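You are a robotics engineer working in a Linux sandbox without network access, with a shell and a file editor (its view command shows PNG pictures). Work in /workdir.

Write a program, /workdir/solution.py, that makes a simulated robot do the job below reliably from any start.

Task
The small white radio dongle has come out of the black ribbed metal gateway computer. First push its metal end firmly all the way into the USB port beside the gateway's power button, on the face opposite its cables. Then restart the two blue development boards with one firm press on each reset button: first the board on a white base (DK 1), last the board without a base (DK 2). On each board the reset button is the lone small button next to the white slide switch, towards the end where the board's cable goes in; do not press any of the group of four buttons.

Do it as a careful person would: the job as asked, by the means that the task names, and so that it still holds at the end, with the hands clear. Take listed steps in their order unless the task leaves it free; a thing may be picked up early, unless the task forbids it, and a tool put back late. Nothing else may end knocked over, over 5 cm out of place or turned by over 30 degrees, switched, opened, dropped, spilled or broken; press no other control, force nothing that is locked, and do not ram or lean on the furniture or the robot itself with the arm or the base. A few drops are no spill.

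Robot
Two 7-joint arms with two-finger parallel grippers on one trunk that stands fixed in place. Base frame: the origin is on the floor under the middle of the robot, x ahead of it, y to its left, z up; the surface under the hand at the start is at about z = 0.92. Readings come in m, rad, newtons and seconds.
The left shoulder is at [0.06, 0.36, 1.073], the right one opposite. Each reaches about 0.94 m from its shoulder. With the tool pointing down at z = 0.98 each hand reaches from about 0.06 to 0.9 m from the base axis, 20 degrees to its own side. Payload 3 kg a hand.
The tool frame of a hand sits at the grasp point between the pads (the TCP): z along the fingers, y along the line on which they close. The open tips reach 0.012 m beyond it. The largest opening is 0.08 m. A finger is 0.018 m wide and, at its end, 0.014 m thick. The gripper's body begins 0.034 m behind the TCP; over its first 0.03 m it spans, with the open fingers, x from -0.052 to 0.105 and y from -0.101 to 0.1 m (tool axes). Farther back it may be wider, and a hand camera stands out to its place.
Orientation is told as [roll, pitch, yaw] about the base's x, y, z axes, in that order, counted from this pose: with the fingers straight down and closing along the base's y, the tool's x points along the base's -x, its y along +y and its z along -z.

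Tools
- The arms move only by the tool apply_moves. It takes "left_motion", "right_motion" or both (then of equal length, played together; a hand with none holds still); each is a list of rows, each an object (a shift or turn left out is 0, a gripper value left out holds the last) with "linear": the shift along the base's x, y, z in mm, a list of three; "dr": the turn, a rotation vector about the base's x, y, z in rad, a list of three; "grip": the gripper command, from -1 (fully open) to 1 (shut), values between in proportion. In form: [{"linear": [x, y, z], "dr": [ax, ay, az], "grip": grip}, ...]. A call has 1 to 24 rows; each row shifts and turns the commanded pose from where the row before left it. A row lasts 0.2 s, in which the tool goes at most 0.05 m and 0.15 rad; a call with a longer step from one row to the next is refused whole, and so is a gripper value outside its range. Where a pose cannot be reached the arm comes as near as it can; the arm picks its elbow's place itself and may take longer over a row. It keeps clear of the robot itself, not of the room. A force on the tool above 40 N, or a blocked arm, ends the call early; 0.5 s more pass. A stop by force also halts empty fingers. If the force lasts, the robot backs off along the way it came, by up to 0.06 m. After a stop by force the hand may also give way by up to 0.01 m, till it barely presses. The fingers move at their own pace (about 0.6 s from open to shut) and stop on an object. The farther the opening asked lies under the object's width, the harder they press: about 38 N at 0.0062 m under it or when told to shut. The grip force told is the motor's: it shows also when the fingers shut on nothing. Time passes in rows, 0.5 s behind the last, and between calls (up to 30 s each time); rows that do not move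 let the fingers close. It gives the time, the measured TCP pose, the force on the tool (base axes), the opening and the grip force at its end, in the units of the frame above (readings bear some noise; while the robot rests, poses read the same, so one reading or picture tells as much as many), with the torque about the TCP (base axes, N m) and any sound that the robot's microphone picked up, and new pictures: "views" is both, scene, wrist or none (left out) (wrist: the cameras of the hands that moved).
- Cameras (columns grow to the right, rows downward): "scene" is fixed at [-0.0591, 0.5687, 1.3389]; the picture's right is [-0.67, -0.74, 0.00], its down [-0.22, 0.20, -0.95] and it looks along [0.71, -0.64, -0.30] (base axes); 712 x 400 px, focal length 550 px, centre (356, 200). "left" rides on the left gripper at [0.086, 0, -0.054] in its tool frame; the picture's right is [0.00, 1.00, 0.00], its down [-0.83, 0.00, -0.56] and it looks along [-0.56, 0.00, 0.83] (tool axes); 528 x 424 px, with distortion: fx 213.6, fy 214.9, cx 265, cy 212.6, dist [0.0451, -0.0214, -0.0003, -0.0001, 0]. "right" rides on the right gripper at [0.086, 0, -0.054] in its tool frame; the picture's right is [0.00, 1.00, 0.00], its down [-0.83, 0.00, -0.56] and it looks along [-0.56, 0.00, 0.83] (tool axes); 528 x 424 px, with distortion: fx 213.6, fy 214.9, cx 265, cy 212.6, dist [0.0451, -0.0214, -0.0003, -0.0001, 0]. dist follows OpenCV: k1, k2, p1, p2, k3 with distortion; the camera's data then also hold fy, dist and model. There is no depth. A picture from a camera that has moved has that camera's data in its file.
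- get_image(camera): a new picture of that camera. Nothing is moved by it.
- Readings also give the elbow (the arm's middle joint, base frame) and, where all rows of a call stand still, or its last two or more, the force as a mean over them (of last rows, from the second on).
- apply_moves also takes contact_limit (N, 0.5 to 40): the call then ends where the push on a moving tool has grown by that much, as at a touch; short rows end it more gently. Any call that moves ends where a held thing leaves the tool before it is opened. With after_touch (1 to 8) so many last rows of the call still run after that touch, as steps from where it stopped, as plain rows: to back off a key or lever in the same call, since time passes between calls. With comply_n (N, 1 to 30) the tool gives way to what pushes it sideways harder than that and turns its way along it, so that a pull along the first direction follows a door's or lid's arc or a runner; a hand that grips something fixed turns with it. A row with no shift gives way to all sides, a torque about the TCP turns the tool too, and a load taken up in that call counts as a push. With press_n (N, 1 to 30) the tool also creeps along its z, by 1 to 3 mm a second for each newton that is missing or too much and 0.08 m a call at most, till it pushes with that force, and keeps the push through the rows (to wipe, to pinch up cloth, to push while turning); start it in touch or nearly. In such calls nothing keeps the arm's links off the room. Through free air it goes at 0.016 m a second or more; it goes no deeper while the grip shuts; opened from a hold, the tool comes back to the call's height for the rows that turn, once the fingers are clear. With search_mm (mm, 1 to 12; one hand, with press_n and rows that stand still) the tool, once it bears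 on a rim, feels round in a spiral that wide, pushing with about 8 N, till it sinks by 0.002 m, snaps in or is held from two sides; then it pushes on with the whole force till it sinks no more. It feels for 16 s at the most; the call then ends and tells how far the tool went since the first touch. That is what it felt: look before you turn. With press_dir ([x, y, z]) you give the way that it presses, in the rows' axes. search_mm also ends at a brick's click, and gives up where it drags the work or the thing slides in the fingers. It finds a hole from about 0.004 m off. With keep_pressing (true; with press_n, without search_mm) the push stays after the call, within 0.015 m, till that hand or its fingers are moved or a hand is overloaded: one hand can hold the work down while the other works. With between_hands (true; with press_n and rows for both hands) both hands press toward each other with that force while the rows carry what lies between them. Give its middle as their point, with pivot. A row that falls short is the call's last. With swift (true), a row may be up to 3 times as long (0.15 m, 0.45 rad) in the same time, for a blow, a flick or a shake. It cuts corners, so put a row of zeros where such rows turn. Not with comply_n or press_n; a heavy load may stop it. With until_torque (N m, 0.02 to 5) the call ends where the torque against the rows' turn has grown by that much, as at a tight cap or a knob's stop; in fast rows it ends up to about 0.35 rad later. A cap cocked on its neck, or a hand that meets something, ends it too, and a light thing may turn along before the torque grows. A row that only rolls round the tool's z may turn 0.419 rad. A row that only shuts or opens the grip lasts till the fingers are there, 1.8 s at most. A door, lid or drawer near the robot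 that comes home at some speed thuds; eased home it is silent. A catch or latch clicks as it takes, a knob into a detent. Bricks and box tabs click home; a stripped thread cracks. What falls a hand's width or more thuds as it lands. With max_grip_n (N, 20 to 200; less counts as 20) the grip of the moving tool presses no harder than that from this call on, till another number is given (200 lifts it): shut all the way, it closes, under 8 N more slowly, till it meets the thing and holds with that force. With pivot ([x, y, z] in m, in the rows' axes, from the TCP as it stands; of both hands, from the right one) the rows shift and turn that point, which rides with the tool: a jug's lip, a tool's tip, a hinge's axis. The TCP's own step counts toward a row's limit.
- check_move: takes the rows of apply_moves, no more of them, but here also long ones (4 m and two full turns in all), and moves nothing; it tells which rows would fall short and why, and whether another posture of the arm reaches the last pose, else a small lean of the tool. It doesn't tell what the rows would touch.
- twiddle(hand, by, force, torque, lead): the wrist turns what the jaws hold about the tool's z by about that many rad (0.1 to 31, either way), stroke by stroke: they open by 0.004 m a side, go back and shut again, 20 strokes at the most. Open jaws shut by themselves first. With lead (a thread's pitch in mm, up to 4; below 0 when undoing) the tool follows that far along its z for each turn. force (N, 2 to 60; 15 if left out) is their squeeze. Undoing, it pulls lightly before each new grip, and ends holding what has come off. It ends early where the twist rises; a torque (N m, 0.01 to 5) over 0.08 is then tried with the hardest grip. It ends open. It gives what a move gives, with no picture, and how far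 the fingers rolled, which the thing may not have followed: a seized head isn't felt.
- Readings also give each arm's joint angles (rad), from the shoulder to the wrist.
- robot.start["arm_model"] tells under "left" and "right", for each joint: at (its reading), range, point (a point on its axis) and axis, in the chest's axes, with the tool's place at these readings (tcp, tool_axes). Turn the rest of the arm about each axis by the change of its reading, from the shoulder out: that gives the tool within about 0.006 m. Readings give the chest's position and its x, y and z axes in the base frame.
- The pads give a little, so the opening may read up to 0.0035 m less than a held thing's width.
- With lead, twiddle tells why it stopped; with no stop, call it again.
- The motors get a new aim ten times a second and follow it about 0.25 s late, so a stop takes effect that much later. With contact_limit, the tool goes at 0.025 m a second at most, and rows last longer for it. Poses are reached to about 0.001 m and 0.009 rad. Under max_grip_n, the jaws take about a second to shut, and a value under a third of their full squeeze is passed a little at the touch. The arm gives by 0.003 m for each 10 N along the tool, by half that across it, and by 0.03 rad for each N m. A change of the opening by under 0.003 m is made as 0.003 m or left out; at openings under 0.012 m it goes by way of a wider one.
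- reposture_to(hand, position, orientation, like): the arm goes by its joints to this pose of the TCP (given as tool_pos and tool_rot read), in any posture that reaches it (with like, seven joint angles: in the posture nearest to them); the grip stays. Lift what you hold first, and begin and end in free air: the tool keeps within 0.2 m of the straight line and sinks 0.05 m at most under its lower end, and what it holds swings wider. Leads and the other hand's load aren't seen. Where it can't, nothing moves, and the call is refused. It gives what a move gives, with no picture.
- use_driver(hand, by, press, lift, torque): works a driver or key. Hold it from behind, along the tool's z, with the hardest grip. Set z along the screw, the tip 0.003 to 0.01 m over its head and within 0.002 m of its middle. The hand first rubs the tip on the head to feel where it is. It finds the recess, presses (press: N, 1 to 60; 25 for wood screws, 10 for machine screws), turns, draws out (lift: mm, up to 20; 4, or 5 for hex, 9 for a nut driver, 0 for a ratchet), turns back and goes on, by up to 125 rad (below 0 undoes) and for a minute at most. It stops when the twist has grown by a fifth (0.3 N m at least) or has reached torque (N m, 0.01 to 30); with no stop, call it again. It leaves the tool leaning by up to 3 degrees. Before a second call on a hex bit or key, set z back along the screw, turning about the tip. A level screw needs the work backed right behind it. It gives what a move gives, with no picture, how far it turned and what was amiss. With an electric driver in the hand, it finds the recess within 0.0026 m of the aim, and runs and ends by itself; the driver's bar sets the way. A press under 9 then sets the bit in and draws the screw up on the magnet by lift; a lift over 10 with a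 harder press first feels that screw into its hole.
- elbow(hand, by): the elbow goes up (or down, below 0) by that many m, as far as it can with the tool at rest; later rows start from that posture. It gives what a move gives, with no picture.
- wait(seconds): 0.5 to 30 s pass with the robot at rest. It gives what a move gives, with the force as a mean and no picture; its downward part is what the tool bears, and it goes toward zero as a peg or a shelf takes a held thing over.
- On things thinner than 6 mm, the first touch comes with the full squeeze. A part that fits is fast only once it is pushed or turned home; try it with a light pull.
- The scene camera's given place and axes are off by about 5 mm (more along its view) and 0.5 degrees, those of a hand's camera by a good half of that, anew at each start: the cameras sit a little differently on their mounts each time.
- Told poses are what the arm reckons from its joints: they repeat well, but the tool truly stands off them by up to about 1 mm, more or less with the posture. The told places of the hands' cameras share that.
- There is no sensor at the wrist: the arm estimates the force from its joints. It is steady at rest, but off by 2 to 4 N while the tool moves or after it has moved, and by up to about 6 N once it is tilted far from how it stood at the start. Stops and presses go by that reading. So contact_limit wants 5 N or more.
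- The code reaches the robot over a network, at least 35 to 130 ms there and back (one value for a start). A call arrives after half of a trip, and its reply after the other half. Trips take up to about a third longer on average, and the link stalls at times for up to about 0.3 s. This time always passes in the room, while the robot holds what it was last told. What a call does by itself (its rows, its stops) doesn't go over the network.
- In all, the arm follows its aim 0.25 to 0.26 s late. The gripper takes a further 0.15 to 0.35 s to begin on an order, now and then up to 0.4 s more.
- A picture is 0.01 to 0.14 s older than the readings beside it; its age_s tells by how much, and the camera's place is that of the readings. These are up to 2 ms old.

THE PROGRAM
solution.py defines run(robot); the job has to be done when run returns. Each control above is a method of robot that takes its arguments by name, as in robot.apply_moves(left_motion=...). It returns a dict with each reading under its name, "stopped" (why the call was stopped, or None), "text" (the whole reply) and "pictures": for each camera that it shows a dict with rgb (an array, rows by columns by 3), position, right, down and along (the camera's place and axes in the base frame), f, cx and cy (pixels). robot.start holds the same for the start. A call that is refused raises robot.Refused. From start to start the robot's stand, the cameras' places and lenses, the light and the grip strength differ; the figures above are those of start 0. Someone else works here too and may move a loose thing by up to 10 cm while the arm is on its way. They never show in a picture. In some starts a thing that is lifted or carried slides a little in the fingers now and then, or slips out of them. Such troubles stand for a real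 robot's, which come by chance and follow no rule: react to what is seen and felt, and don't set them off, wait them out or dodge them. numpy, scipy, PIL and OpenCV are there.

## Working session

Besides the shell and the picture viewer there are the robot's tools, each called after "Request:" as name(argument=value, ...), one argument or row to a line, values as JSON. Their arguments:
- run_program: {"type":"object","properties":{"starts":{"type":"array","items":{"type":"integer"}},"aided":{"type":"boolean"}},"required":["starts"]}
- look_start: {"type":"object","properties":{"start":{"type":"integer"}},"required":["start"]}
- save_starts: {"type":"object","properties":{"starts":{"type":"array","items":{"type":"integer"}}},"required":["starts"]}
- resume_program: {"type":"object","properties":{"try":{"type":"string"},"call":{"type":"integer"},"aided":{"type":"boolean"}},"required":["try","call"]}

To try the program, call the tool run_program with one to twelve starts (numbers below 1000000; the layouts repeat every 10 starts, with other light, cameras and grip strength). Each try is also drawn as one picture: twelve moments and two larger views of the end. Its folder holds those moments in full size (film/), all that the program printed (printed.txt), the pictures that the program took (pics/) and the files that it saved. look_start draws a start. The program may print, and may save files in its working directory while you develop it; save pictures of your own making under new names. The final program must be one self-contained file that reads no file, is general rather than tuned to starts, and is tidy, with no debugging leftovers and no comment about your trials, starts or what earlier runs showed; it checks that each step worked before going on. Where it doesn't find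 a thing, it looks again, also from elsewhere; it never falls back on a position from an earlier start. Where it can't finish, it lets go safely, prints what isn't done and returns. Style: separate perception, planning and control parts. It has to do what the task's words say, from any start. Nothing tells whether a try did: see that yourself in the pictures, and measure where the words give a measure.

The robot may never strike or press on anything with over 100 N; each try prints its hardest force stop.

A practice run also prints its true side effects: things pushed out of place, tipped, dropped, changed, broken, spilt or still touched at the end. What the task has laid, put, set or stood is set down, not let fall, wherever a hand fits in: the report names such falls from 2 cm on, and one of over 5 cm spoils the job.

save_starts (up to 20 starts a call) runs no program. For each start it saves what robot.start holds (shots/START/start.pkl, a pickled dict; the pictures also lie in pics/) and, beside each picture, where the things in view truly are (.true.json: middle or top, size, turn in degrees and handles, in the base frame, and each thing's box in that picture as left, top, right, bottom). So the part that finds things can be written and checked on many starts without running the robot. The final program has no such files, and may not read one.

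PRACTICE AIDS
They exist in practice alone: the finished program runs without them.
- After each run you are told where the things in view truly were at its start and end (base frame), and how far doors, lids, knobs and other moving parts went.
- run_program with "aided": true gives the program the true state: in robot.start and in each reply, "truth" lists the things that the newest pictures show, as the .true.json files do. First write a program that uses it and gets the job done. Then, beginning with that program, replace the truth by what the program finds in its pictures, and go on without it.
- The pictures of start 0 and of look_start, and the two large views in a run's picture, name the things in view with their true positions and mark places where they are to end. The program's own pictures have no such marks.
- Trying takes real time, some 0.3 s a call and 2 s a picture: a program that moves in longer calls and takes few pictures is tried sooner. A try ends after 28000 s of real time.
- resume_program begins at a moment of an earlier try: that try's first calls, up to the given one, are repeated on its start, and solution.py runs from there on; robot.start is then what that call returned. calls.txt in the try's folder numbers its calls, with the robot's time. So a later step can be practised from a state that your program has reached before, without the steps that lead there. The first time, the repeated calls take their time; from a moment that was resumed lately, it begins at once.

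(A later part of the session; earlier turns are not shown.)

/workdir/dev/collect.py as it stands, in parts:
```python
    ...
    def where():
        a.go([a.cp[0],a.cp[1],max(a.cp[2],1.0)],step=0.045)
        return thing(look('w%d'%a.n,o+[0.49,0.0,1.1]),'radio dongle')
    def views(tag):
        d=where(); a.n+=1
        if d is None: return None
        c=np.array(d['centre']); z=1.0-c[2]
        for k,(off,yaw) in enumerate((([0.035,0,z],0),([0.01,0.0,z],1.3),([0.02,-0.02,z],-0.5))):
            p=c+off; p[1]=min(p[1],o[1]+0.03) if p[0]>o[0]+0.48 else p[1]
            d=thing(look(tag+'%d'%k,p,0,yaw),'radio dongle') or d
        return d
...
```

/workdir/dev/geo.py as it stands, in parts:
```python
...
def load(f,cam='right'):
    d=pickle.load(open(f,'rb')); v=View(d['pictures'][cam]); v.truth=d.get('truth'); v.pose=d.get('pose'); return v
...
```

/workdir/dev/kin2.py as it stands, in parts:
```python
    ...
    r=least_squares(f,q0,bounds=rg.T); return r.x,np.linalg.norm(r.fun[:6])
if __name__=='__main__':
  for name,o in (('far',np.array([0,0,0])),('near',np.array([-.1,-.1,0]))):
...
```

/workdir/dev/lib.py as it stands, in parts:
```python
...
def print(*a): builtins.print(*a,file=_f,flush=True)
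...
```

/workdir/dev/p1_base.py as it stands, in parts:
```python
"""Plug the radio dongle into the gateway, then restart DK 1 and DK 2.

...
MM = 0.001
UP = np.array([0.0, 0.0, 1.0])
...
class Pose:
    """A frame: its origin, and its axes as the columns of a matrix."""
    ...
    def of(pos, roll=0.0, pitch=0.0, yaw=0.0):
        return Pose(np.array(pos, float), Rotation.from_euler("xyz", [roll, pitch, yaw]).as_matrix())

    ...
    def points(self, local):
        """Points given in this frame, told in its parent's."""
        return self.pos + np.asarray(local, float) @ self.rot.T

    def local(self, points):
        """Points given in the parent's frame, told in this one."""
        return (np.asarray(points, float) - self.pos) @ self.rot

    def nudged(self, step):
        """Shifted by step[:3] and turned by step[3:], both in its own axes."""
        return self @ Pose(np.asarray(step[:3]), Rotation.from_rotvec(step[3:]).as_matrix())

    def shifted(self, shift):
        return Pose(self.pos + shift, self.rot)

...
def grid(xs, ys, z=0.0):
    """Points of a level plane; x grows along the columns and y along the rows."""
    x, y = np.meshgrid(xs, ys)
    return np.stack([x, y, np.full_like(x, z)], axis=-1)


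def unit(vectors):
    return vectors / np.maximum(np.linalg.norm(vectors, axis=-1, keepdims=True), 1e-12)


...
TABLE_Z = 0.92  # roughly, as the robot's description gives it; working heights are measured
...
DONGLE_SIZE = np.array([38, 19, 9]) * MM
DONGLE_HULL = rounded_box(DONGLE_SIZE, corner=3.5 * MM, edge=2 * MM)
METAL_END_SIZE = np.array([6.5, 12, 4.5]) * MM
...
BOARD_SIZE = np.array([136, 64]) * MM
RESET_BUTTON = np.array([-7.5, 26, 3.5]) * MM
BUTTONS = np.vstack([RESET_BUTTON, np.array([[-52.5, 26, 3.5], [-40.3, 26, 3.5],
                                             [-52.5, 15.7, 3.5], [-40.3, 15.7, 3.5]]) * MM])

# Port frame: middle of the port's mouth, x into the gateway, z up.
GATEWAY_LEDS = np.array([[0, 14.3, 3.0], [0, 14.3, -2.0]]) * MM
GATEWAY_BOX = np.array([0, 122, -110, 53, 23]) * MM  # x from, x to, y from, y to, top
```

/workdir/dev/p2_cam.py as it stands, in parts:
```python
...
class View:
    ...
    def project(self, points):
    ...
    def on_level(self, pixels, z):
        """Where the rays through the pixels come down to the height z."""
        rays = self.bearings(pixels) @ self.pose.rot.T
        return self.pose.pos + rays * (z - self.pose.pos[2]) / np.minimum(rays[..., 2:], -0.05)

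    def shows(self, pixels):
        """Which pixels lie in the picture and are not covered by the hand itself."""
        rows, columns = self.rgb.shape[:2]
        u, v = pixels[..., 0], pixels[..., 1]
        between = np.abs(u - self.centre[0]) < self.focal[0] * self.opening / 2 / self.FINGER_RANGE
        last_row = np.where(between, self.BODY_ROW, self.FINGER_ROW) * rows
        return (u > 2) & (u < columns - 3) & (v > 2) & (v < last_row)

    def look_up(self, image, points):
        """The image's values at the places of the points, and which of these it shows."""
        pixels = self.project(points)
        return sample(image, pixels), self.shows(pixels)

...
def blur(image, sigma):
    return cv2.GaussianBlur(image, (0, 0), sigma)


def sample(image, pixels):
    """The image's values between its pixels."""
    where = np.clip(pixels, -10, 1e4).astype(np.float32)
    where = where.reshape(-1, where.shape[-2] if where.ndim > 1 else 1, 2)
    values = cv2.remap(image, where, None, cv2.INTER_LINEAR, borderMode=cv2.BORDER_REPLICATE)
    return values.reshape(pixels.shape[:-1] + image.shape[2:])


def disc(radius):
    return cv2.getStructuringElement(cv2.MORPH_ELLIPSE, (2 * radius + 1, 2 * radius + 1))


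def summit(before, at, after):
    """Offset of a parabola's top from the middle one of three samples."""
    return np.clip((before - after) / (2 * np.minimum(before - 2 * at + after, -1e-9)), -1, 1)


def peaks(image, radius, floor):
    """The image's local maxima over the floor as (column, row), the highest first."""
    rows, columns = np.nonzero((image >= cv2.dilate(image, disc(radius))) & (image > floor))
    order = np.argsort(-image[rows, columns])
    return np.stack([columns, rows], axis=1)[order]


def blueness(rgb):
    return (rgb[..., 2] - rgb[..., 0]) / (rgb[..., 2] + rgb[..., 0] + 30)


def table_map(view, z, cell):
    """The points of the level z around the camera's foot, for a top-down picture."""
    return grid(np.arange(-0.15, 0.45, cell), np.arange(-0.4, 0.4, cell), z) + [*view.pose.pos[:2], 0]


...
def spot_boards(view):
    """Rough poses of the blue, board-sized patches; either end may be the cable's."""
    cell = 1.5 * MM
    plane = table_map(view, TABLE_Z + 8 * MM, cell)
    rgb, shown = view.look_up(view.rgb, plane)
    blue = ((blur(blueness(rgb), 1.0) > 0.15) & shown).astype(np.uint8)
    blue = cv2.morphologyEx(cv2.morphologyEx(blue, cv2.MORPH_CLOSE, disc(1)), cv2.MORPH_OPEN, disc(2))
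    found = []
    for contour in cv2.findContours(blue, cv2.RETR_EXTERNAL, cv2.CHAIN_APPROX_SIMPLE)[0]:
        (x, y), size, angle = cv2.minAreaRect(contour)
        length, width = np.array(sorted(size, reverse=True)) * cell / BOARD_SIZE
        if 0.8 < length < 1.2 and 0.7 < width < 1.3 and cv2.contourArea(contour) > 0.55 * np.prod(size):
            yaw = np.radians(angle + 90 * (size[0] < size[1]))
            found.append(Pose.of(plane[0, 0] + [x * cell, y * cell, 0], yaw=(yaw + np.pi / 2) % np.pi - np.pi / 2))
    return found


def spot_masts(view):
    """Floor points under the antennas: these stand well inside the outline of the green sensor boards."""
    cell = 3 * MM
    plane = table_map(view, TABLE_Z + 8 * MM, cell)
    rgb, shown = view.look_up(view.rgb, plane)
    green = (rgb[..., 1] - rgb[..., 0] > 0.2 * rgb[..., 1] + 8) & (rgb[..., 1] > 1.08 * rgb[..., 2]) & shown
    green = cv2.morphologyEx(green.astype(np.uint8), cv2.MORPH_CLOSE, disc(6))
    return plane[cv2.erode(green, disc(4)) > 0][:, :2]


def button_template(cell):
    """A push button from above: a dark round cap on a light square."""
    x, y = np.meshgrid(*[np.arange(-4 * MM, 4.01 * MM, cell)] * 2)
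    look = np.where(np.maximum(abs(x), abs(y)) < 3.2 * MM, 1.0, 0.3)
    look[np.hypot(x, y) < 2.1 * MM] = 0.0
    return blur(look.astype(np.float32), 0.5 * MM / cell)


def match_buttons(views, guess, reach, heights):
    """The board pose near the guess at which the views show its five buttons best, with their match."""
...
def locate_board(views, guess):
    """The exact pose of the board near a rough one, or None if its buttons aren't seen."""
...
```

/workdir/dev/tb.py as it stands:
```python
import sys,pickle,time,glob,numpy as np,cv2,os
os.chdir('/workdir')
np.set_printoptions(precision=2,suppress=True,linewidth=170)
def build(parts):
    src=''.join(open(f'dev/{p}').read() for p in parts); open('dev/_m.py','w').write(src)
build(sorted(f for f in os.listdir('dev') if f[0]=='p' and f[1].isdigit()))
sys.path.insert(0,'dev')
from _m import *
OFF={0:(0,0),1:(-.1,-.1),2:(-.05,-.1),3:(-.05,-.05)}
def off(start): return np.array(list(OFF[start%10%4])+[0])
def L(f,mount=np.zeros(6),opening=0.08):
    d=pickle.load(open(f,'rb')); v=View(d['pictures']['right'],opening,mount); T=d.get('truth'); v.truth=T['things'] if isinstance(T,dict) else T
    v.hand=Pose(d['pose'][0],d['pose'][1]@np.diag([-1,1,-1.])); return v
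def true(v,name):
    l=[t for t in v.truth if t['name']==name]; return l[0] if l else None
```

View /workdir/v1.png

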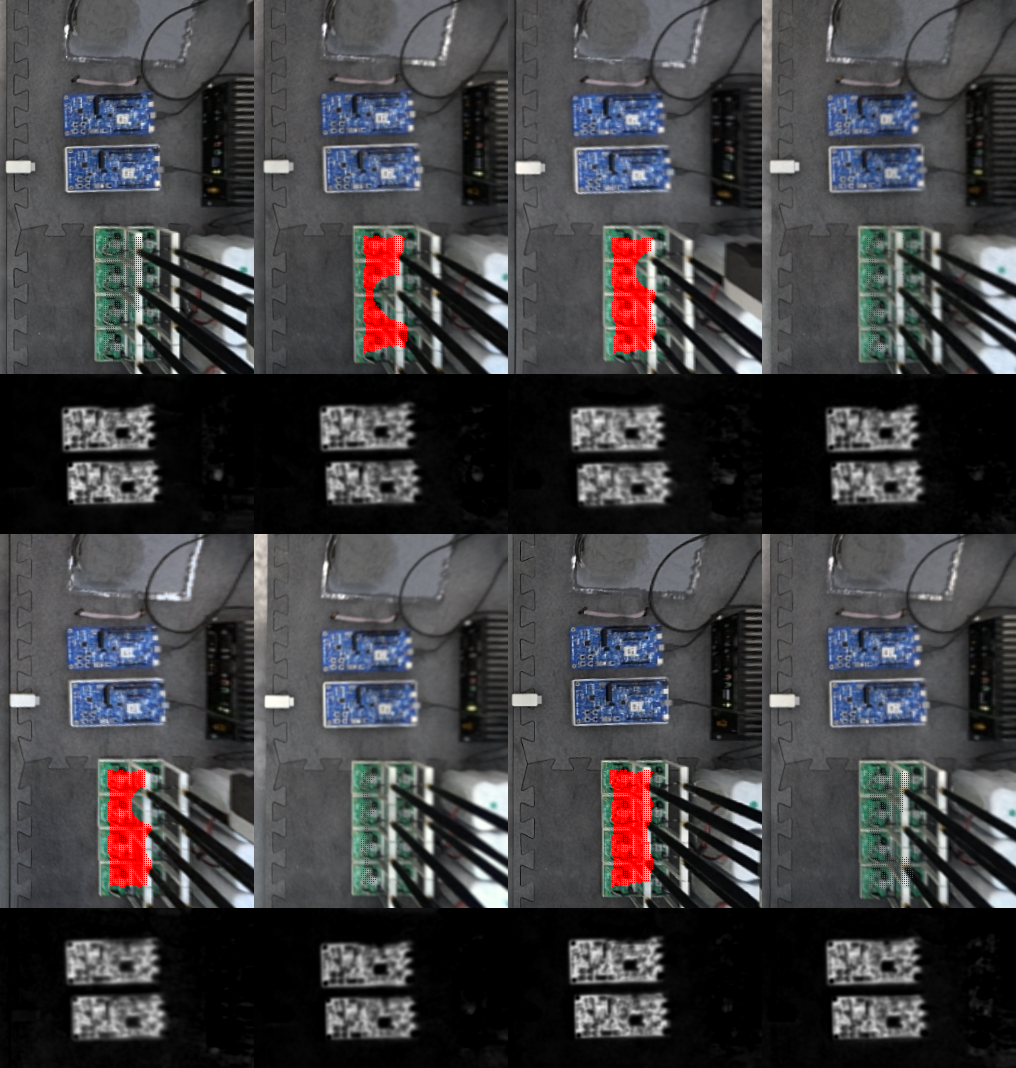

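```bash
cd /workdir; python - <<'E'
s=open('dev/p2_cam.py').read()
s=s.replace("(blur(blueness(rgb), 1.0) > 0.15)","(blur(blueness(rgb), 1.0) > 0.11)")
a=s.index('def spot_masts'); b=s.index('def button_template')
s=s[:a]+'''def spot_masts(view):
    """Floor points under the antennas, which stand inside the group of green sensor boards."""
    cell = 3 * MM
    plane = table_map(view, TABLE_Z + 8 * MM, cell)
    rgb, shown = view.look_up(view.rgb, plane)
    green = (rgb[..., 1] - rgb[..., 0] > 0.2 * rgb[..., 1] + 8) & (rgb[..., 1] > 1.08 * rgb[..., 2]) & shown
    green = cv2.morphologyEx(green.astype(np.uint8), cv2.MORPH_CLOSE, disc(6))
    group = np.zeros_like(green)
    for contour in cv2.findContours(green, cv2.RETR_EXTERNAL, cv2.CHAIN_APPROX_SIMPLE)[0]:
        if cv2.contourArea(contour) * cell ** 2 > 0.035 ** 2:
            cv2.fillConvexPoly(group, cv2.boxPoints(cv2.minAreaRect(contour)).round().astype(np.int32), 1)
    inside = plane[cv2.erode(group, disc(5)) > 0][:, :2]
    return np.vstack([inside, inside + [0.03, 0]])  # the far row is partly hidden by the near one


'''+s[b:]
open('dev/p2_cam.py','w').write(s)
s=open('dev/p1_base.py').read()
a=s.index('RESET_BUTTON ='); b=s.index('# Port frame')
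s=s[:a]+'''BUTTONS = np.array([[-7.5, 26, 2], [-52.5, 26, 2], [-40.3, 26, 2], [-52.5, 15.7, 2], [-40.3, 15.7, 2]]) * MM
RESET_BUTTON = BUTTONS[0] + [0, 0, 1.5 * MM]  # the top of its cap

'''+s[b:]
open('dev/p1_base.py','w').write(s)
E
cat > dev/p3_port.py <<'E'


# ---- the gateway's port -----------------------------------------------------

def led_glow(views, port_points, rot):
    """For each supposed port position, the glow of its two LEDs in each view (NaN if hidden)."""
    leds = np.asarray(port_points)[..., None, :] + GATEWAY_LEDS @ rot.T
    glows = [view.look_up(view.glow, leds) for view in views]
    return np.array([np.where(shown, glow, np.nan) for glow, shown in glows])


def spot_ports(views):
    """Rough port poses beside pairs of bright spots on black that the views agree on, the likeliest first."""
    heights = TABLE_Z + np.arange(10, 45, 0.5)[:, None] * MM
    found = []
    for view in views:
        spots = peaks(view.glow, 3, 25)
        for spot in spots[view.shows(spots)][:12]:
            places = view.on_level(spot, heights) - GATEWAY_LEDS[0]
            places = np.vstack([places, places + GATEWAY_LEDS[0] - GATEWAY_LEDS[1]])
            support = np.sqrt(np.nan_to_num(led_glow(views, places, np.eye(3))).min(axis=-1)).sum(axis=0)
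            found.append((support.max(), places[support.argmax()]))
    ports = []
    for support, place in sorted(found, key=lambda item: -item[0]):
        if support > 0 and all(np.linalg.norm(place - port.pos) > 0.02 for port in ports):
            ports.append(Pose(place))
    return ports


def rib_yaw(views, port):
    """The direction of the ribs on the gateway's top, which is the port's, or None without ribs."""
    cell = 0.5 * MM
    top = port.points(grid(np.arange(0.012, 0.07, cell), np.arange(-0.08, 0.01, cell), GATEWAY_BOX[4] - 2 * MM))
    slopes = []
    for view in views:
        pale, shown = view.look_up(view.pale, top)
        by_y, by_x = np.gradient(blur(pale, 1.5))
        slopes.append((by_y - 1j * by_x)[cv2.erode(shown.astype(np.uint8), disc(5)) > 0])
    slopes = np.concatenate(slopes)
    angles, weights = np.angle(slopes ** 2) / 2, np.abs(slopes) ** 2
    turn = np.angle(np.sum(slopes ** 2)) / 2
    for width in (0.4, 0.2, 0.1, 0.1):
        near = np.abs(angles - turn) < width
        if weights[near].sum() <= 0.25 * weights.sum():
            return None
        turn = np.average(angles[near], weights=weights[near])
    return port.yaw + turn


def tongue_blueness(views, port):
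    """How much bluer the port's mouth is than the black face around it."""
    mouth = [[0, y, z] for y in np.linspace(-4, 4, 5) * MM for z in np.linspace(-1.5, 1.5, 3) * MM]
    tints = []
    for view in views:
        tint, shown = view.look_up(blueness(view.rgb), port.points([mouth, np.add(mouth, 7 * MM * UP)]))
        if shown.all():
            tints.append(tint[0].mean() - tint[1].mean())
    return float(np.median(tints)) if tints else 0.0


def locate_port(views, guess):
    """The exact pose of the USB port near a rough one, or None if the views don't bear it out."""
    def dimness(shift, port):
        return -np.nansum(led_glow(views, port.pos + shift * MM, port.rot), axis=(0, -1))

    port = guess
    for reach in (8, 1):
        shifts = np.array(list(itertools.product(np.arange(-reach, reach + 1.0), repeat=3)))
        first = shifts[dimness(shifts, port).argmin()]
        shift = minimize(dimness, first, args=(port,), method="Nelder-Mead",
                         options={"initial_simplex": first + np.eye(4, 3) * 0.5, "xatol": 0.02}).x
        port = port.shifted(shift * MM)
        yaw = rib_yaw(views, port)
        if yaw is None:
            return None
        led = port.points(GATEWAY_LEDS[0])
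        port = Pose.of(led, yaw=yaw) @ Pose(-GATEWAY_LEDS[0])
    lit = (np.nan_to_num(led_glow(views, port.pos, port.rot)) > 25).all(axis=-1)
    return port if lit.sum() >= 2 and tongue_blueness(views, port) > 0.04 else None


def port_in_place(view, port):
    """Whether the view shows the LEDs where the port's pose puts them, and the shift across the view that fits best."""
    steps = np.arange(-4, 4.01, 0.2) * MM
    toward = unit(port.points(GATEWAY_LEDS[0]) - view.pose.pos)
    sideways = unit(np.cross(UP, toward))
    shifts = (steps[:, None, None] * sideways + steps[:, None] * np.cross(toward, sideways)).reshape(-1, 3)
    glow = np.nan_to_num(led_glow([view], port.pos + shifts, port.rot))[0]
    best = glow.sum(axis=-1).argmax()
    return port.shifted(shifts[best]) if glow[best].min() > 25 else None
E
cat > dev/t3.py <<'E'
from tb import *
for st in (6,9,10,11,13):
    o=off(st); m=np.load(f'dev/mount{st}.npy'); R=f'runs/017_start{st}/'
    s=L(R+'s0.pkl',m); V=[L(R+f'v{k}.pkl',m) for k in range(5)]; G=[L(R+f'g{k}.pkl',m) for k in range(3)]
    ms=spot_masts(s)-o[:2]; print(st,'masts',ms.min(0)*1e3,ms.max(0)*1e3)
    t=time.time(); c=spot_ports([s]+V); print('  cands',[(p.pos-o)*1e3 for p in c[:3]],len(c),'survey only',[(p.pos-o)*1e3 for p in spot_ports([s])[:2]],round(time.time()-t,2))
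    for nm,W in (('V',V),('G',G),('all',V+G)):
        t=time.time(); p=locate_port(W,c[0])
        print('  ',nm,None if p is None else ((p.pos-o)*1e3,round(np.degrees(p.yaw),2),round(tongue_blueness(W,p),3),np.nanmin(led_glow(W,p.pos,p.rot),1) if nm=='G' else ''),round(time.time()-t,2))
    print('   wrong',[locate_port(V+G,x) is not None for x in c[1:6]])
    T=L(R+'t0.pkl',m,0.08); q=port_in_place(T,p); print('   staging shift',(q.pos-p.pos)*1e3)
    for b in spot_boards(s):
        p=locate_board(V,b); out=[]
        for k in range(5):
            import _m; keep=_m.BUTTONS; _m.BUTTONS=keep[k:k+1]; q,mm=match_buttons(V,p,0.002,[p.pos[2]]); _m.BUTTONS=keep; out.append(p.local(q.points(keep[k]))[:2]*1e3)
        print('   ',(p.pos-o)*1e3,np.array(out).ravel())
E
python dev/t3.py 2>&1 | grep -v Warn
```

```text
6 masts [559.19 159.32] [649.19 327.32]
  cands [array([710.13,  44.33, 944.  ]), array([571.19,   6.  , 927.  ]), array([551.08,   5.87, 928.  ])] 38 survey only [array([665.55, 317.03, 927.  ]), array([764.66, 263.63, 927.  ])] 0.1
   V (array([710.16,  44.32, 943.99]), np.float64(-0.0), 0.185, '') 0.09
   G (array([710.13,  43.86, 944.33]), np.float64(-0.01), 0.167, array([119.8 , 131.51, 144.52])) 0.08
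   all (array([710.46,  44.22, 943.95]), np.float64(-0.01), 0.174, '') 0.08
   wrong [False, False, False, False, False]
   staging shift [0. 0. 0.]
    [571.74  53.06 930.5 ] [ -8.   25.5 -52.5  26.  -40.3  26.  -52.5  15.7 -40.3  15.7]
    [567.33 -30.1  924.  ] [ -8.   26.  -52.5  26.  -40.3  26.  -52.5  15.7 -40.3  15.7]
9 masts [563.97 158.71] [650.97 323.71]
  cands [array([710.66,  42.91, 943.5 ]), array([710.69,  14.49, 944.5 ]), array([616.54,   2.78, 927.  ])] 34 survey only [array([734.06, 259.33, 932.  ]), array([753.42, 272.78, 927.  ])] 0.11
   V (array([710.39,  42.91, 943.94]), np.float64(0.02), 0.16, '') 0.08
   G (array([710.31,  42.7 , 944.03]), np.float64(0.12), 0.152, array([116.81, 103.06, 102.39])) 0.08
   all (array([710.31,  42.81, 944.08]), np.float64(0.09), 0.155, '') 0.07
   wrong [False, False, False, False, False]
   staging shift [0.16 0.02 0.37]
    [571.35  50.95 931.  ] [ -8.   25.5 -52.5  26.  -40.3  26.  -52.5  16.2 -40.3  15.7]
    [567.41 -31.6  924.  ] [ -8.   26.  -52.5  26.  -40.3  26.  -52.5  16.2 -40.3  16.2]
10 masts [560.11 154.05] [653.11 328.05]
  cands [array([712.94,  43.65, 944.  ]), array([706.87,  14.23, 948.5 ]), array([559.29,   4.6 , 927.  ])] 37 survey only [array([846.66,  13.67, 927.  ]), array([820.94,  16.97, 932.  ])] 0.1
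   V (array([713.33,  43.58, 943.89]), np.float64(-0.08), 0.203, '') 0.09
   G (array([711.93,  42.68, 945.45]), np.float64(-0.02), 0.186, array([120.41,  97.1 , 123.04])) 0.08
   all (array([712.07,  42.76, 945.13]), np.float64(-0.04), 0.183, '') 0.07
   wrong [False, False, False, False, False]
   staging shift [-0.11  0.19 -0.18]
    [573.61  51.2  930.5 ] [ -8.   26.  -52.5  26.  -40.3  26.  -52.5  15.7 -40.3  15.7]
    [569.4  -31.69 924.  ] [ -8.   26.  -52.5  26.  -40.3  26.  -52.5  16.2 -40.3  16.2]
11 masts [563.99 162.41] [650.99 330.41]
  cands [array([710.99,  45.1 , 945.5 ]), array([736.82, 264.64, 927.  ]), array([587.15,   6.05, 928.5 ])] 27 survey only [array([736.82, 264.64, 927.  ]), array([662.12, 258.85, 932.  ])] 0.1
   V (array([711.41,  44.98, 945.33]), np.float64(0.13), 0.191, '') 0.08
   G (array([711.75,  44.63, 944.98]), np.float64(0.21), 0.126, array([104.78,  97.43,  96.24])) 0.08
   all (array([711.76,  44.78, 945.04]), np.float64(0.19), 0.156, '') 0.07
   wrong [False, False, False, False, False]
   staging shift [0. 0. 0.]
    [572.96  53.38 931.5 ] [ -8.   25.5 -52.   26.  -40.3  26.  -52.   15.7 -39.8  15.7]
    [569.07 -29.54 924.5 ] [ -8.   26.  -52.5  26.  -40.3  26.  -52.5  15.7 -40.3  15.7]
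13 masts [562.32 159.23] [652.32 324.23]
  cands [array([715.15,  44.9 , 942.5 ]), array([598.49,   4.06, 927.  ]), array([526.73, -20.17, 932.  ])] 38 survey only [array([665.55, 263.13, 927.  ]), array([665.  , 327.28, 927.  ])] 0.1
   V (array([712.71,  43.83, 943.91]), np.float64(0.0), 0.157, '') 0.09
   G (array([711.33,  42.85, 945.34]), np.float64(0.02), 0.141, array([138.68, 133.22, 131.56])) 0.08
   all (array([711.4 ,  42.86, 945.3 ]), np.float64(0.02), 0.168, '') 0.07
   wrong [False, False, False, False, False]
   staging shift [0.05 0.21 0.18]
    [572.68  51.56 931.5 ] [ -8.   26.  -52.5  26.  -40.3  25.5 -52.5  16.2 -40.3  15.7]
    [568.41 -31.81 925.  ] [ -8.   26.5 -52.5  26.  -40.3  26.  -52.5  15.7 -40.3  16.2]
```

```bash
cd /workdir; sed -i 's/BUTTONS = np.array(\[\[-7.5, 26, 2\]/BUTTONS = np.array([[-8, 26, 2]/; s/\[-52.5, 15.7, 2\], \[-40.3, 15.7, 2\]/[-52.5, 15.8, 2], [-40.3, 15.8, 2]/' dev/p1_base.py; python - <<'E'
s=open('dev/p3_port.py').read()
s=s.replace('''        spots = peaks(view.glow, 3, 25)
        for spot in spots[view.shows(spots)][:12]:
''','''        spots = peaks(view.glow, 3, 25)
        red, green, blue = sample(blur(view.rgb, 2.0), spots).T if len(spots) else np.zeros((3, 0))
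        for spot in spots[view.shows(spots) & (green > blue + 3) & (green > red - 2)][:12]:
''')
s=s.replace("beside pairs of bright spots on black","beside pairs of greenish lights on black")
open('dev/p3_port.py','w').write(s)
E
cat > dev/p4_dongle.py <<'E'


# ---- the dongle -------------------------------------------------------------

FREE = np.array([20 * MM] * 3 + [0.6] * 3)                         # how far a fit may stray, per shift and turn
IN_FINGERS = np.array([6 * MM, 1.5 * MM, 6 * MM, 0.02, 0.3, 0.02])  # the pads fix all but a slide and a tilt


def outline(view, dongle, count=56):
    """Points on the dongle's outline in a view: in its own frame, as pixels, and their outward normals."""
    pixels = view.project(dongle.points(DONGLE_HULL))
    ring = cv2.convexHull(pixels.astype(np.float32), returnPoints=False)[:, 0]
    ring = np.append(ring, ring[0])
    run = np.r_[0, np.cumsum(np.linalg.norm(np.diff(pixels[ring], axis=0), axis=1))]
    stops = (np.arange(count) + 0.5) / count * run[-1]
    points = np.stack([np.interp(stops, run, axis) for axis in DONGLE_HULL[ring].T], axis=1)
    pixels = view.project(dongle.points(points))
    tangents = unit(np.roll(pixels, -1, axis=0) - np.roll(pixels, 1, axis=0))
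    return points, pixels, tangents[:, ::-1] * [1, -1]


def find_edges(view, pixels, normals, reach):
    """Along each normal the offset and the strength of the step from the smooth pale body to its surround."""
    offsets = np.arange(-reach - 2, reach + 2.1, 0.5)
    across = sample(view.pale, pixels[:, None] + offsets[:, None] * normals[:, None])
    step = across[:, :-4] - across[:, 4:]
    rise = np.cumsum(np.maximum(np.diff(across, axis=1), 0), axis=1)[:, :step.shape[1]]
    merit = step * np.exp(-0.5 * (offsets[2:-2] / reach) ** 2) - 0.7 * rise
    best, rows = merit[:, 1:-1].argmax(axis=1) + 1, np.arange(len(pixels))
    exact = offsets[2:-2][best] + 0.5 * summit(step[rows, best - 1], step[rows, best], step[rows, best + 1])
    return exact, np.clip(step[rows, best] / 0.3, 0, 1) * view.shows(pixels)


def fit_dongle(views, guess, leeway, reaches=(8, 6, 4, 3, 2, 2)):
    """Move the guess until its outline lies on the edges in all views."""
    dongle = guess
    for reach in reaches:
        strayed = np.r_[guess.local(dongle.pos), Rotation.from_matrix(guess.rot.T @ dongle.rot).as_rotvec()]
        rows, targets = [np.diag(1 / leeway)], [-strayed / leeway]
        for view in views:
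            points, pixels, normals = outline(view, dongle)
            offset, strength = find_edges(view, pixels, normals, reach)
            weight = strength / np.sqrt(1 + (offset / (0.25 * reach)) ** 2) / (0.5 * reach)
            moves = [view.project(dongle.nudged(step).points(points)) - pixels for step in np.eye(6) * 1e-4]
            rows.append(np.einsum("knj,nj->nk", moves, normals) / 1e-4 * weight[:, None])
            targets.append(offset * weight)
        dongle = dongle.nudged(np.linalg.lstsq(np.vstack(rows), np.concatenate(targets), rcond=None)[0])
    return dongle


def dongle_match(views, dongle):
    """From 0 to 1: the share of the outline that lies on an edge, less what is rough or coloured inside."""
    matches = []
    for view in views:
        _, pixels, normals = outline(view, dongle)
        shown = view.shows(pixels)
        if shown.mean() < 0.3:
            continue
        offset, strength = find_edges(view, pixels, normals, 2)
        inner = pixels.mean(axis=0) + (pixels - pixels.mean(axis=0)) * np.array([0.3, 0.5, 0.7])[:, None, None]
        flawed = ((np.abs(sample(view.pale - blur(view.pale, 1.5), inner)) > 0.04)
                  | (np.abs(blueness(sample(view.rgb, inner))) > 0.12))
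        matches.append(np.mean((strength * (np.abs(offset) < 1))[shown]) - flawed[:, shown].mean())
    return float(np.mean(matches)) if matches else 0.0


def spot_dongles(view):
    """Rough poses of the pale, dongle-shaped things in a view, the likeliest first."""
    cell = 1 * MM
    plane = table_map(view, TABLE_Z + 12 * MM, cell)
    pale, shown = view.look_up(view.pale, plane)
    solid = cv2.morphologyEx(pale, cv2.MORPH_OPEN, disc(4))
    blobs = blur((solid - cv2.morphologyEx(solid, cv2.MORPH_OPEN, disc(17))) * shown, 5)
    found = []
    for column, row in peaks(blobs, 12, 0.15)[:10]:
        guesses = [Pose.of(plane[row, column], yaw=yaw) for yaw in np.radians([-60, -30, 0, 30, 60, 90])]
        fits = [fit_dongle([view], guess, FREE * [1, 1, 0.3, 0.1, 0.1, 1]) for guess in guesses]
        found.append(max(((dongle_match([view], fit), fit) for fit in fits), key=lambda item: item[0]))
    return [fit for match, fit in sorted(found, key=lambda item: -item[0]) if match > 0.3]


def metal_end_contrast(views, dongle):
    """How clearly the views show the metal end, a plain grey tab, where the pose has it."""
    length, width, thickness = METAL_END_SIZE
    rim = np.array([(x * length, side * width / 2, 0, side) for x in (0.35, 0.55, 0.75) for side in (-1, 1)]
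                   + [(length, y * width, 1, 0) for y in (-0.3, -0.1, 0.1, 0.3)])
    contrasts = []
    for view in views:
        camera = dongle.local(view.pose.pos)
        upper = np.sign(camera[2]) * thickness / 2
        if unit(camera)[0] < -0.8:
            continue
        edge = np.c_[rim[:, 0] + DONGLE_SIZE[0] / 2, rim[:, 1], np.full(len(rim), upper)]
        outward = np.c_[rim[:, 2:], np.zeros(len(rim))] * 1.2 * MM
        inside, shown = view.look_up(view.pale, dongle.points(edge - outward))
        outside, _ = view.look_up(view.pale, dongle.points(edge + outward))
        tint = np.abs(view.look_up(blueness(view.rgb), dongle.points(edge - outward))[0]).mean()
        if shown.all():
            contrasts.append(np.median(np.abs(inside - outside)) - inside.std() - tint)
    return float(np.mean(contrasts)) if contrasts else 0.0


def turned_end_for_end(dongle):
    return dongle @ Pose.of((0, 0, 0), yaw=np.pi)


def locate_dongle(views, guess):
    """The exact pose of the dongle near a rough one, with its z upward, or None."""
    sight = views[0].project(guess.pos)
    fits = []
    for height, (roll, pitch) in itertools.product(np.array([5, 14, 23]) * MM, (
            (0, 0), (0, 0.35), (0, -0.35), (0.7, 0), (-0.7, 0), (np.pi / 2, 0))):
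        start = Pose.of(views[0].on_level(sight, TABLE_Z + height), roll, pitch, guess.yaw)
        fit = fit_dongle(views, start, FREE, reaches=(12, 9, 7, 5, 4, 3, 2, 2))
        fits.append((dongle_match(views, fit), fit))
    match, dongle = max(fits, key=lambda item: item[0])
    if match < 0.5:
        return None
    if dongle.rot[2, 2] < 0:
        dongle = dongle @ Pose.of((0, 0, 0), roll=np.pi)
    return max((dongle, turned_end_for_end(dongle)), key=lambda pose: metal_end_contrast(views, pose))
E
cat > dev/t4.py <<'E'
from tb import *
def draw(v,d,half=50,sc=2,txt=''):
    c=np.round(v.project(d.pos)); im=cv2.getRectSubPix(v.rgb.astype(np.uint8)[...,::-1].copy(),(2*half+1,)*2,tuple(map(float,c))); im=cv2.resize(im,None,fx=sc,fy=sc,interpolation=cv2.INTER_CUBIC)
    _,px,n=outline(v,d)
    for p in (px-c+half+0.5)*sc-0.5: im[int(np.clip(round(p[1]),0,im.shape[0]-1)),int(np.clip(round(p[0]),0,im.shape[1]-1))]=(0,0,255)
    q=(v.project(d.points([0.022,0,0.002]))-c+half+.5)*sc; cv2.circle(im,(int(q[0]),int(q[1])),2,(0,255,0),-1)
    cv2.putText(im,txt,(2,12),0,0.45,(0,255,255),1); return im
def sheet(ims,nc,out='v1.png'):
    while len(ims)%nc: ims.append(ims[0]*0)
    cv2.imwrite(out,np.vstack([np.hstack(ims[r:r+nc]) for r in range(0,len(ims),nc)]))
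def eul(p): return np.degrees(Rotation.from_matrix(p.rot).as_euler('xyz'))
if __name__=='__main__':
  ims=[]
  for st in (6,9,10,11,13):
    o=off(st); m=np.load(f'dev/mount{st}.npy'); R=f'runs/017_start{st}/'
    s=L(R+'s0.pkl',m); print(st,'port survey only',[(p.pos-o)*1e3 for p in spot_ports([s])[:2]])
    c=spot_dongles(s); print('  survey',[(x.pos*1e3,round(dongle_match([s],x),2)) for x in c])
    for k,tag in enumerate('def'):
        w=L(R+f'w{k}.pkl',m); V=[L(R+f'{tag}{i}.pkl',m) for i in range(3)]; T=true(V[0],'radio dongle')
        t=time.time(); c=spot_dongles(w); t1=time.time()-t
        print('  ',tag,'spots',[(round(np.linalg.norm(x.pos-T['centre'])*1e3),round(dongle_match([w],x),2)) for x in c],round(t1,1))
        t=time.time(); d=locate_dongle(V,c[0]); t1=time.time()-t
        if d is None: print('     NONE'); continue
        print('      err',(d.pos-T['centre'])*1e3,'z',round(d.pos[2]*1e3,1),eul(d),'true',T['yaw']+90,T['tilt'],'match',round(dongle_match(V,d),2),'end',round(metal_end_contrast(V,d),2),round(metal_end_contrast(V,turned_end_for_end(d)),2),round(t1,1))
        ims+=[draw(v,d,42,2,f'{st}{tag}') for v in V]
  sheet(ims,9)
E
python dev/t4.py 2>&1 | grep -v Warn
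```

```text
6 port survey only [array([663.1 , 150.11, 927.  ]), array([724.09,  44.67, 927.  ])]
  survey [(array([379.03, -48.58, 928.79]), 0.68)]
   d spots [(2, 0.72)] 0.3
      err [-0.74  0.53  0.49] z 924.5 [-3.85  1.08 -0.02] true 0.0 90 match 0.93 end 0.63 -0.05 0.3
   e spots [(2, 0.59)] 0.3
      err [-1.35  0.03 -0.31] z 941.7 [ -0.51 -19.01  -3.94] true -3.0 108 match 0.86 end 0.82 -0.14 0.3
   f spots [(13, 0.71)] 0.3
      err [-0.96  0.62 -0.76] z 942.2 [ 0.87  1.08 -1.29] true -1.0 90 match 0.83 end 0.41 -0.16 0.3
9 port survey only [array([658.13, 211.39, 932.  ]), array([722.8 ,  42.51, 932.  ])]
  survey []
   d spots [(4, 0.68)] 0.3
      err [-0.92 -1.03  0.4 ] z 924.4 [-1.4   0.85  0.25] true 0.0 90 match 0.94 end 0.46 -0.03 0.3
   e spots [(8, 0.54)] 0.3
      err [-0.9  -1.04 -0.02] z 939.0 [ 0.38  1.79 -8.54] true 170.0 88 match 0.71 end 0.44 -0.27 0.3
   f spots [(10, 0.44)] 0.3
      err [-1.31 -1.29  0.14] z 942.1 [-25.69   0.24  -1.46] true 178.0 90 match 0.84 end 0.31 -0.28 0.3
10 port survey only [array([969.98, -24.43, 932.  ]), array([992.49, -29.75, 927.  ])]
  survey [(array([431.98,  49.2 , 926.68]), 0.63)]
   d spots [(2, 0.77), (419, 0.32)] 0.3
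      err [ 1.15 -0.86  0.87] z 924.9 [-2.33  0.55  0.26] true 0.0 90 match 0.93 end 0.56 -0.07 0.3
   e spots [(11, 0.61), (345, 0.5), (234, 0.32)] 0.3
      err [ 0.75 -1.23  0.54] z 941.5 [-2.42  9.99  0.25] true 0.0 81 match 0.83 end 0.67 -0.35 0.3
   f spots [(3, 0.5), (373, 0.36)] 0.3
      err [ 1.11 -0.66  1.03] z 937.0 [-5.36 -2.21 -7.18] true -8.0 94 match 0.79 end 0.74 -0.27 0.3
11 port survey only [array([662.12, 258.85, 932.  ]), array([661.88, 187.18, 932.  ])]
  survey [(array([332.19, -48.24, 933.81]), 0.66)]
   d spots [(5, 0.67)] 0.3
      err [0.75 1.17 0.76] z 924.8 [0.19 0.05 0.23] true 0.0 90 match 0.91 end 0.56 -0.05 0.3
   e spots [] 0.3
Traceback (most recent call last):
  File "/workdir/dev/t4.py", line 22, in <module>
    t=time.time(); d=locate_dongle(V,c[0]); t1=time.time()-t
                                     ~^^^
IndexError: list index out of range
```

View /workdir/v1.png

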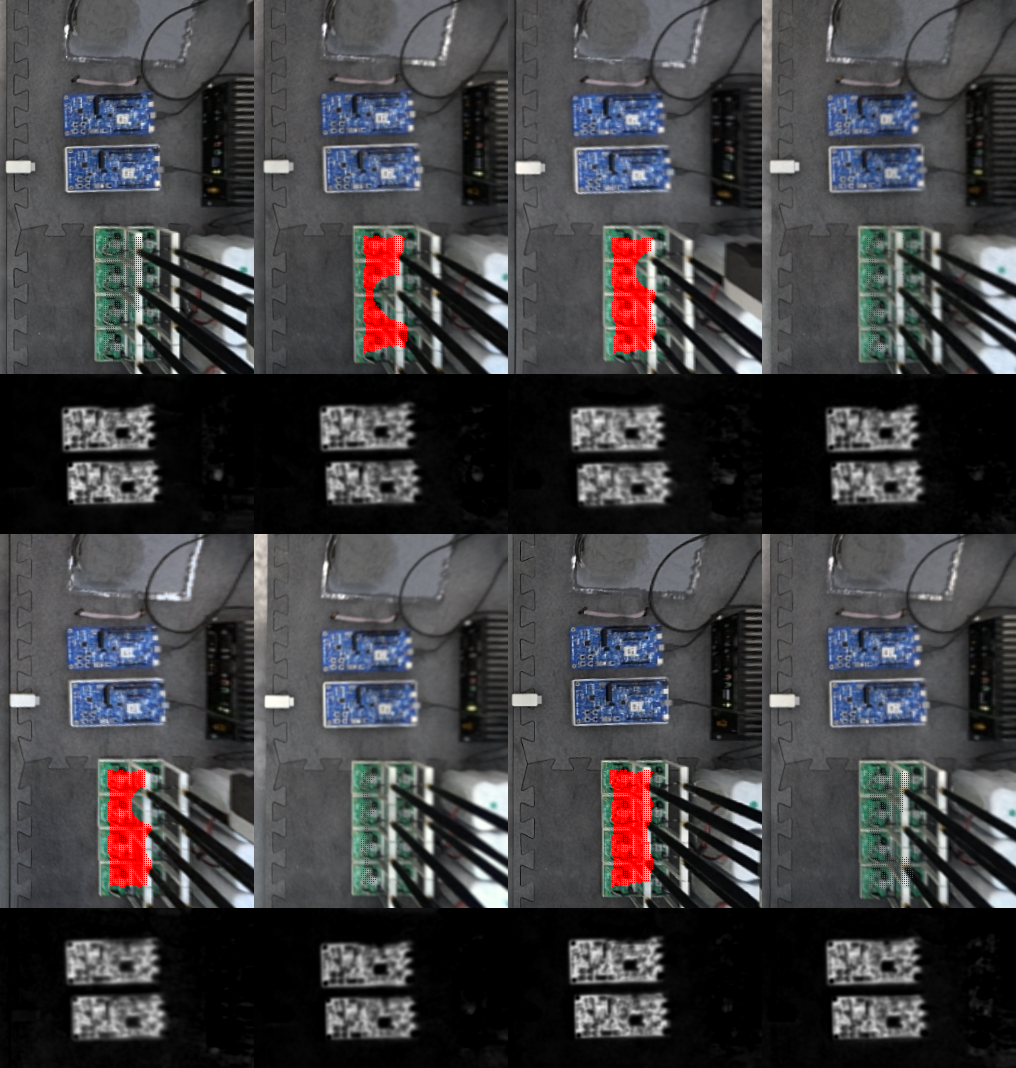

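```bash
cd /workdir; cat > dev/t5.py <<'E'
from t4 import *
ims=[]
for st,n in ((9,'s0'),(11,'w1'),(11,'w2'),(9,'w2'),(10,'w1'),(13,'w1'),(13,'w2'),(10,'w2')):
    m=np.load(f'dev/mount{st}.npy'); v=L(f'runs/017_start{st}/{n}.pkl',m); T=true(v,'radio dongle')
    plane = table_map(v, TABLE_Z + 12 * MM, MM); pale, shown = v.look_up(v.pale, plane)
    solid = cv2.morphologyEx(pale, cv2.MORPH_OPEN, disc(4)); blobs = blur((solid - cv2.morphologyEx(solid, cv2.MORPH_OPEN, disc(17))) * shown, 5)
    pk=peaks(blobs,12,0.15); d=[np.linalg.norm(plane[r,c][:2]-T['centre'][:2]) for c,r in pk]; i=np.argmin(d); print(st,n,'rank',i,len(pk),round(d[i]*1e3),blobs[pk[i][1],pk[i][0]].round(2),blobs.max().round(2))
    g=Pose.of(plane[pk[i][1],pk[i][0]],yaw=np.radians(T['yaw']+90)); f=fit_dongle([v],g,FREE * [1, 1, 0.3, 0.1, 0.1, 1]); print('   ',dongle_match([v],f),eul(f),(f.pos-T['centre'])*1e3)
    ims.append(draw(v,f,30,4,f'{st}{n}'))
sheet(ims,4)
E
python dev/t5.py
```

```text
9 s0 rank 10 131 3 1.04 1.68
    0.6369047533898127 [ 1.34 -0.1   0.05] [-0.32 -0.44 10.01]
11 w1 rank 9 116 3 0.95 1.23
    -0.1927590001197088 [ -0.44   0.69 -15.18] [7.09 0.63 0.62]
11 w2 rank 11 103 6 0.88 1.21
    0.3876083408083234 [-0.18  0.29  7.99] [-7.68  1.01  8.43]
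9 w2 rank 8 115 13 0.92 1.32
    0.4419882865179153 [  0.32   0.09 176.71] [ 6.75  0.4  -7.52]
10 w1 rank 3 116 10 1.22 1.42
    0.6099115553356352 [-0.9   3.27 -2.59] [ 8.96  0.81 -6.96]
13 w1 rank 5 107 5 1.13 1.32
    0.48006995235170635 [ -0.03  -0.64 -10.41] [ 8.38  0.85 -3.63]
13 w2 rank 6 106 0 1.02 1.32
    0.6650241414705912 [-0.3  -0.15 61.99] [-0.4  -0.55  1.82]
10 w2 rank 5 122 2 1.12 1.35
    0.45753135567619685 [-0.05 -0.07 -5.7 ] [ 0.7  -1.29  2.77]
```

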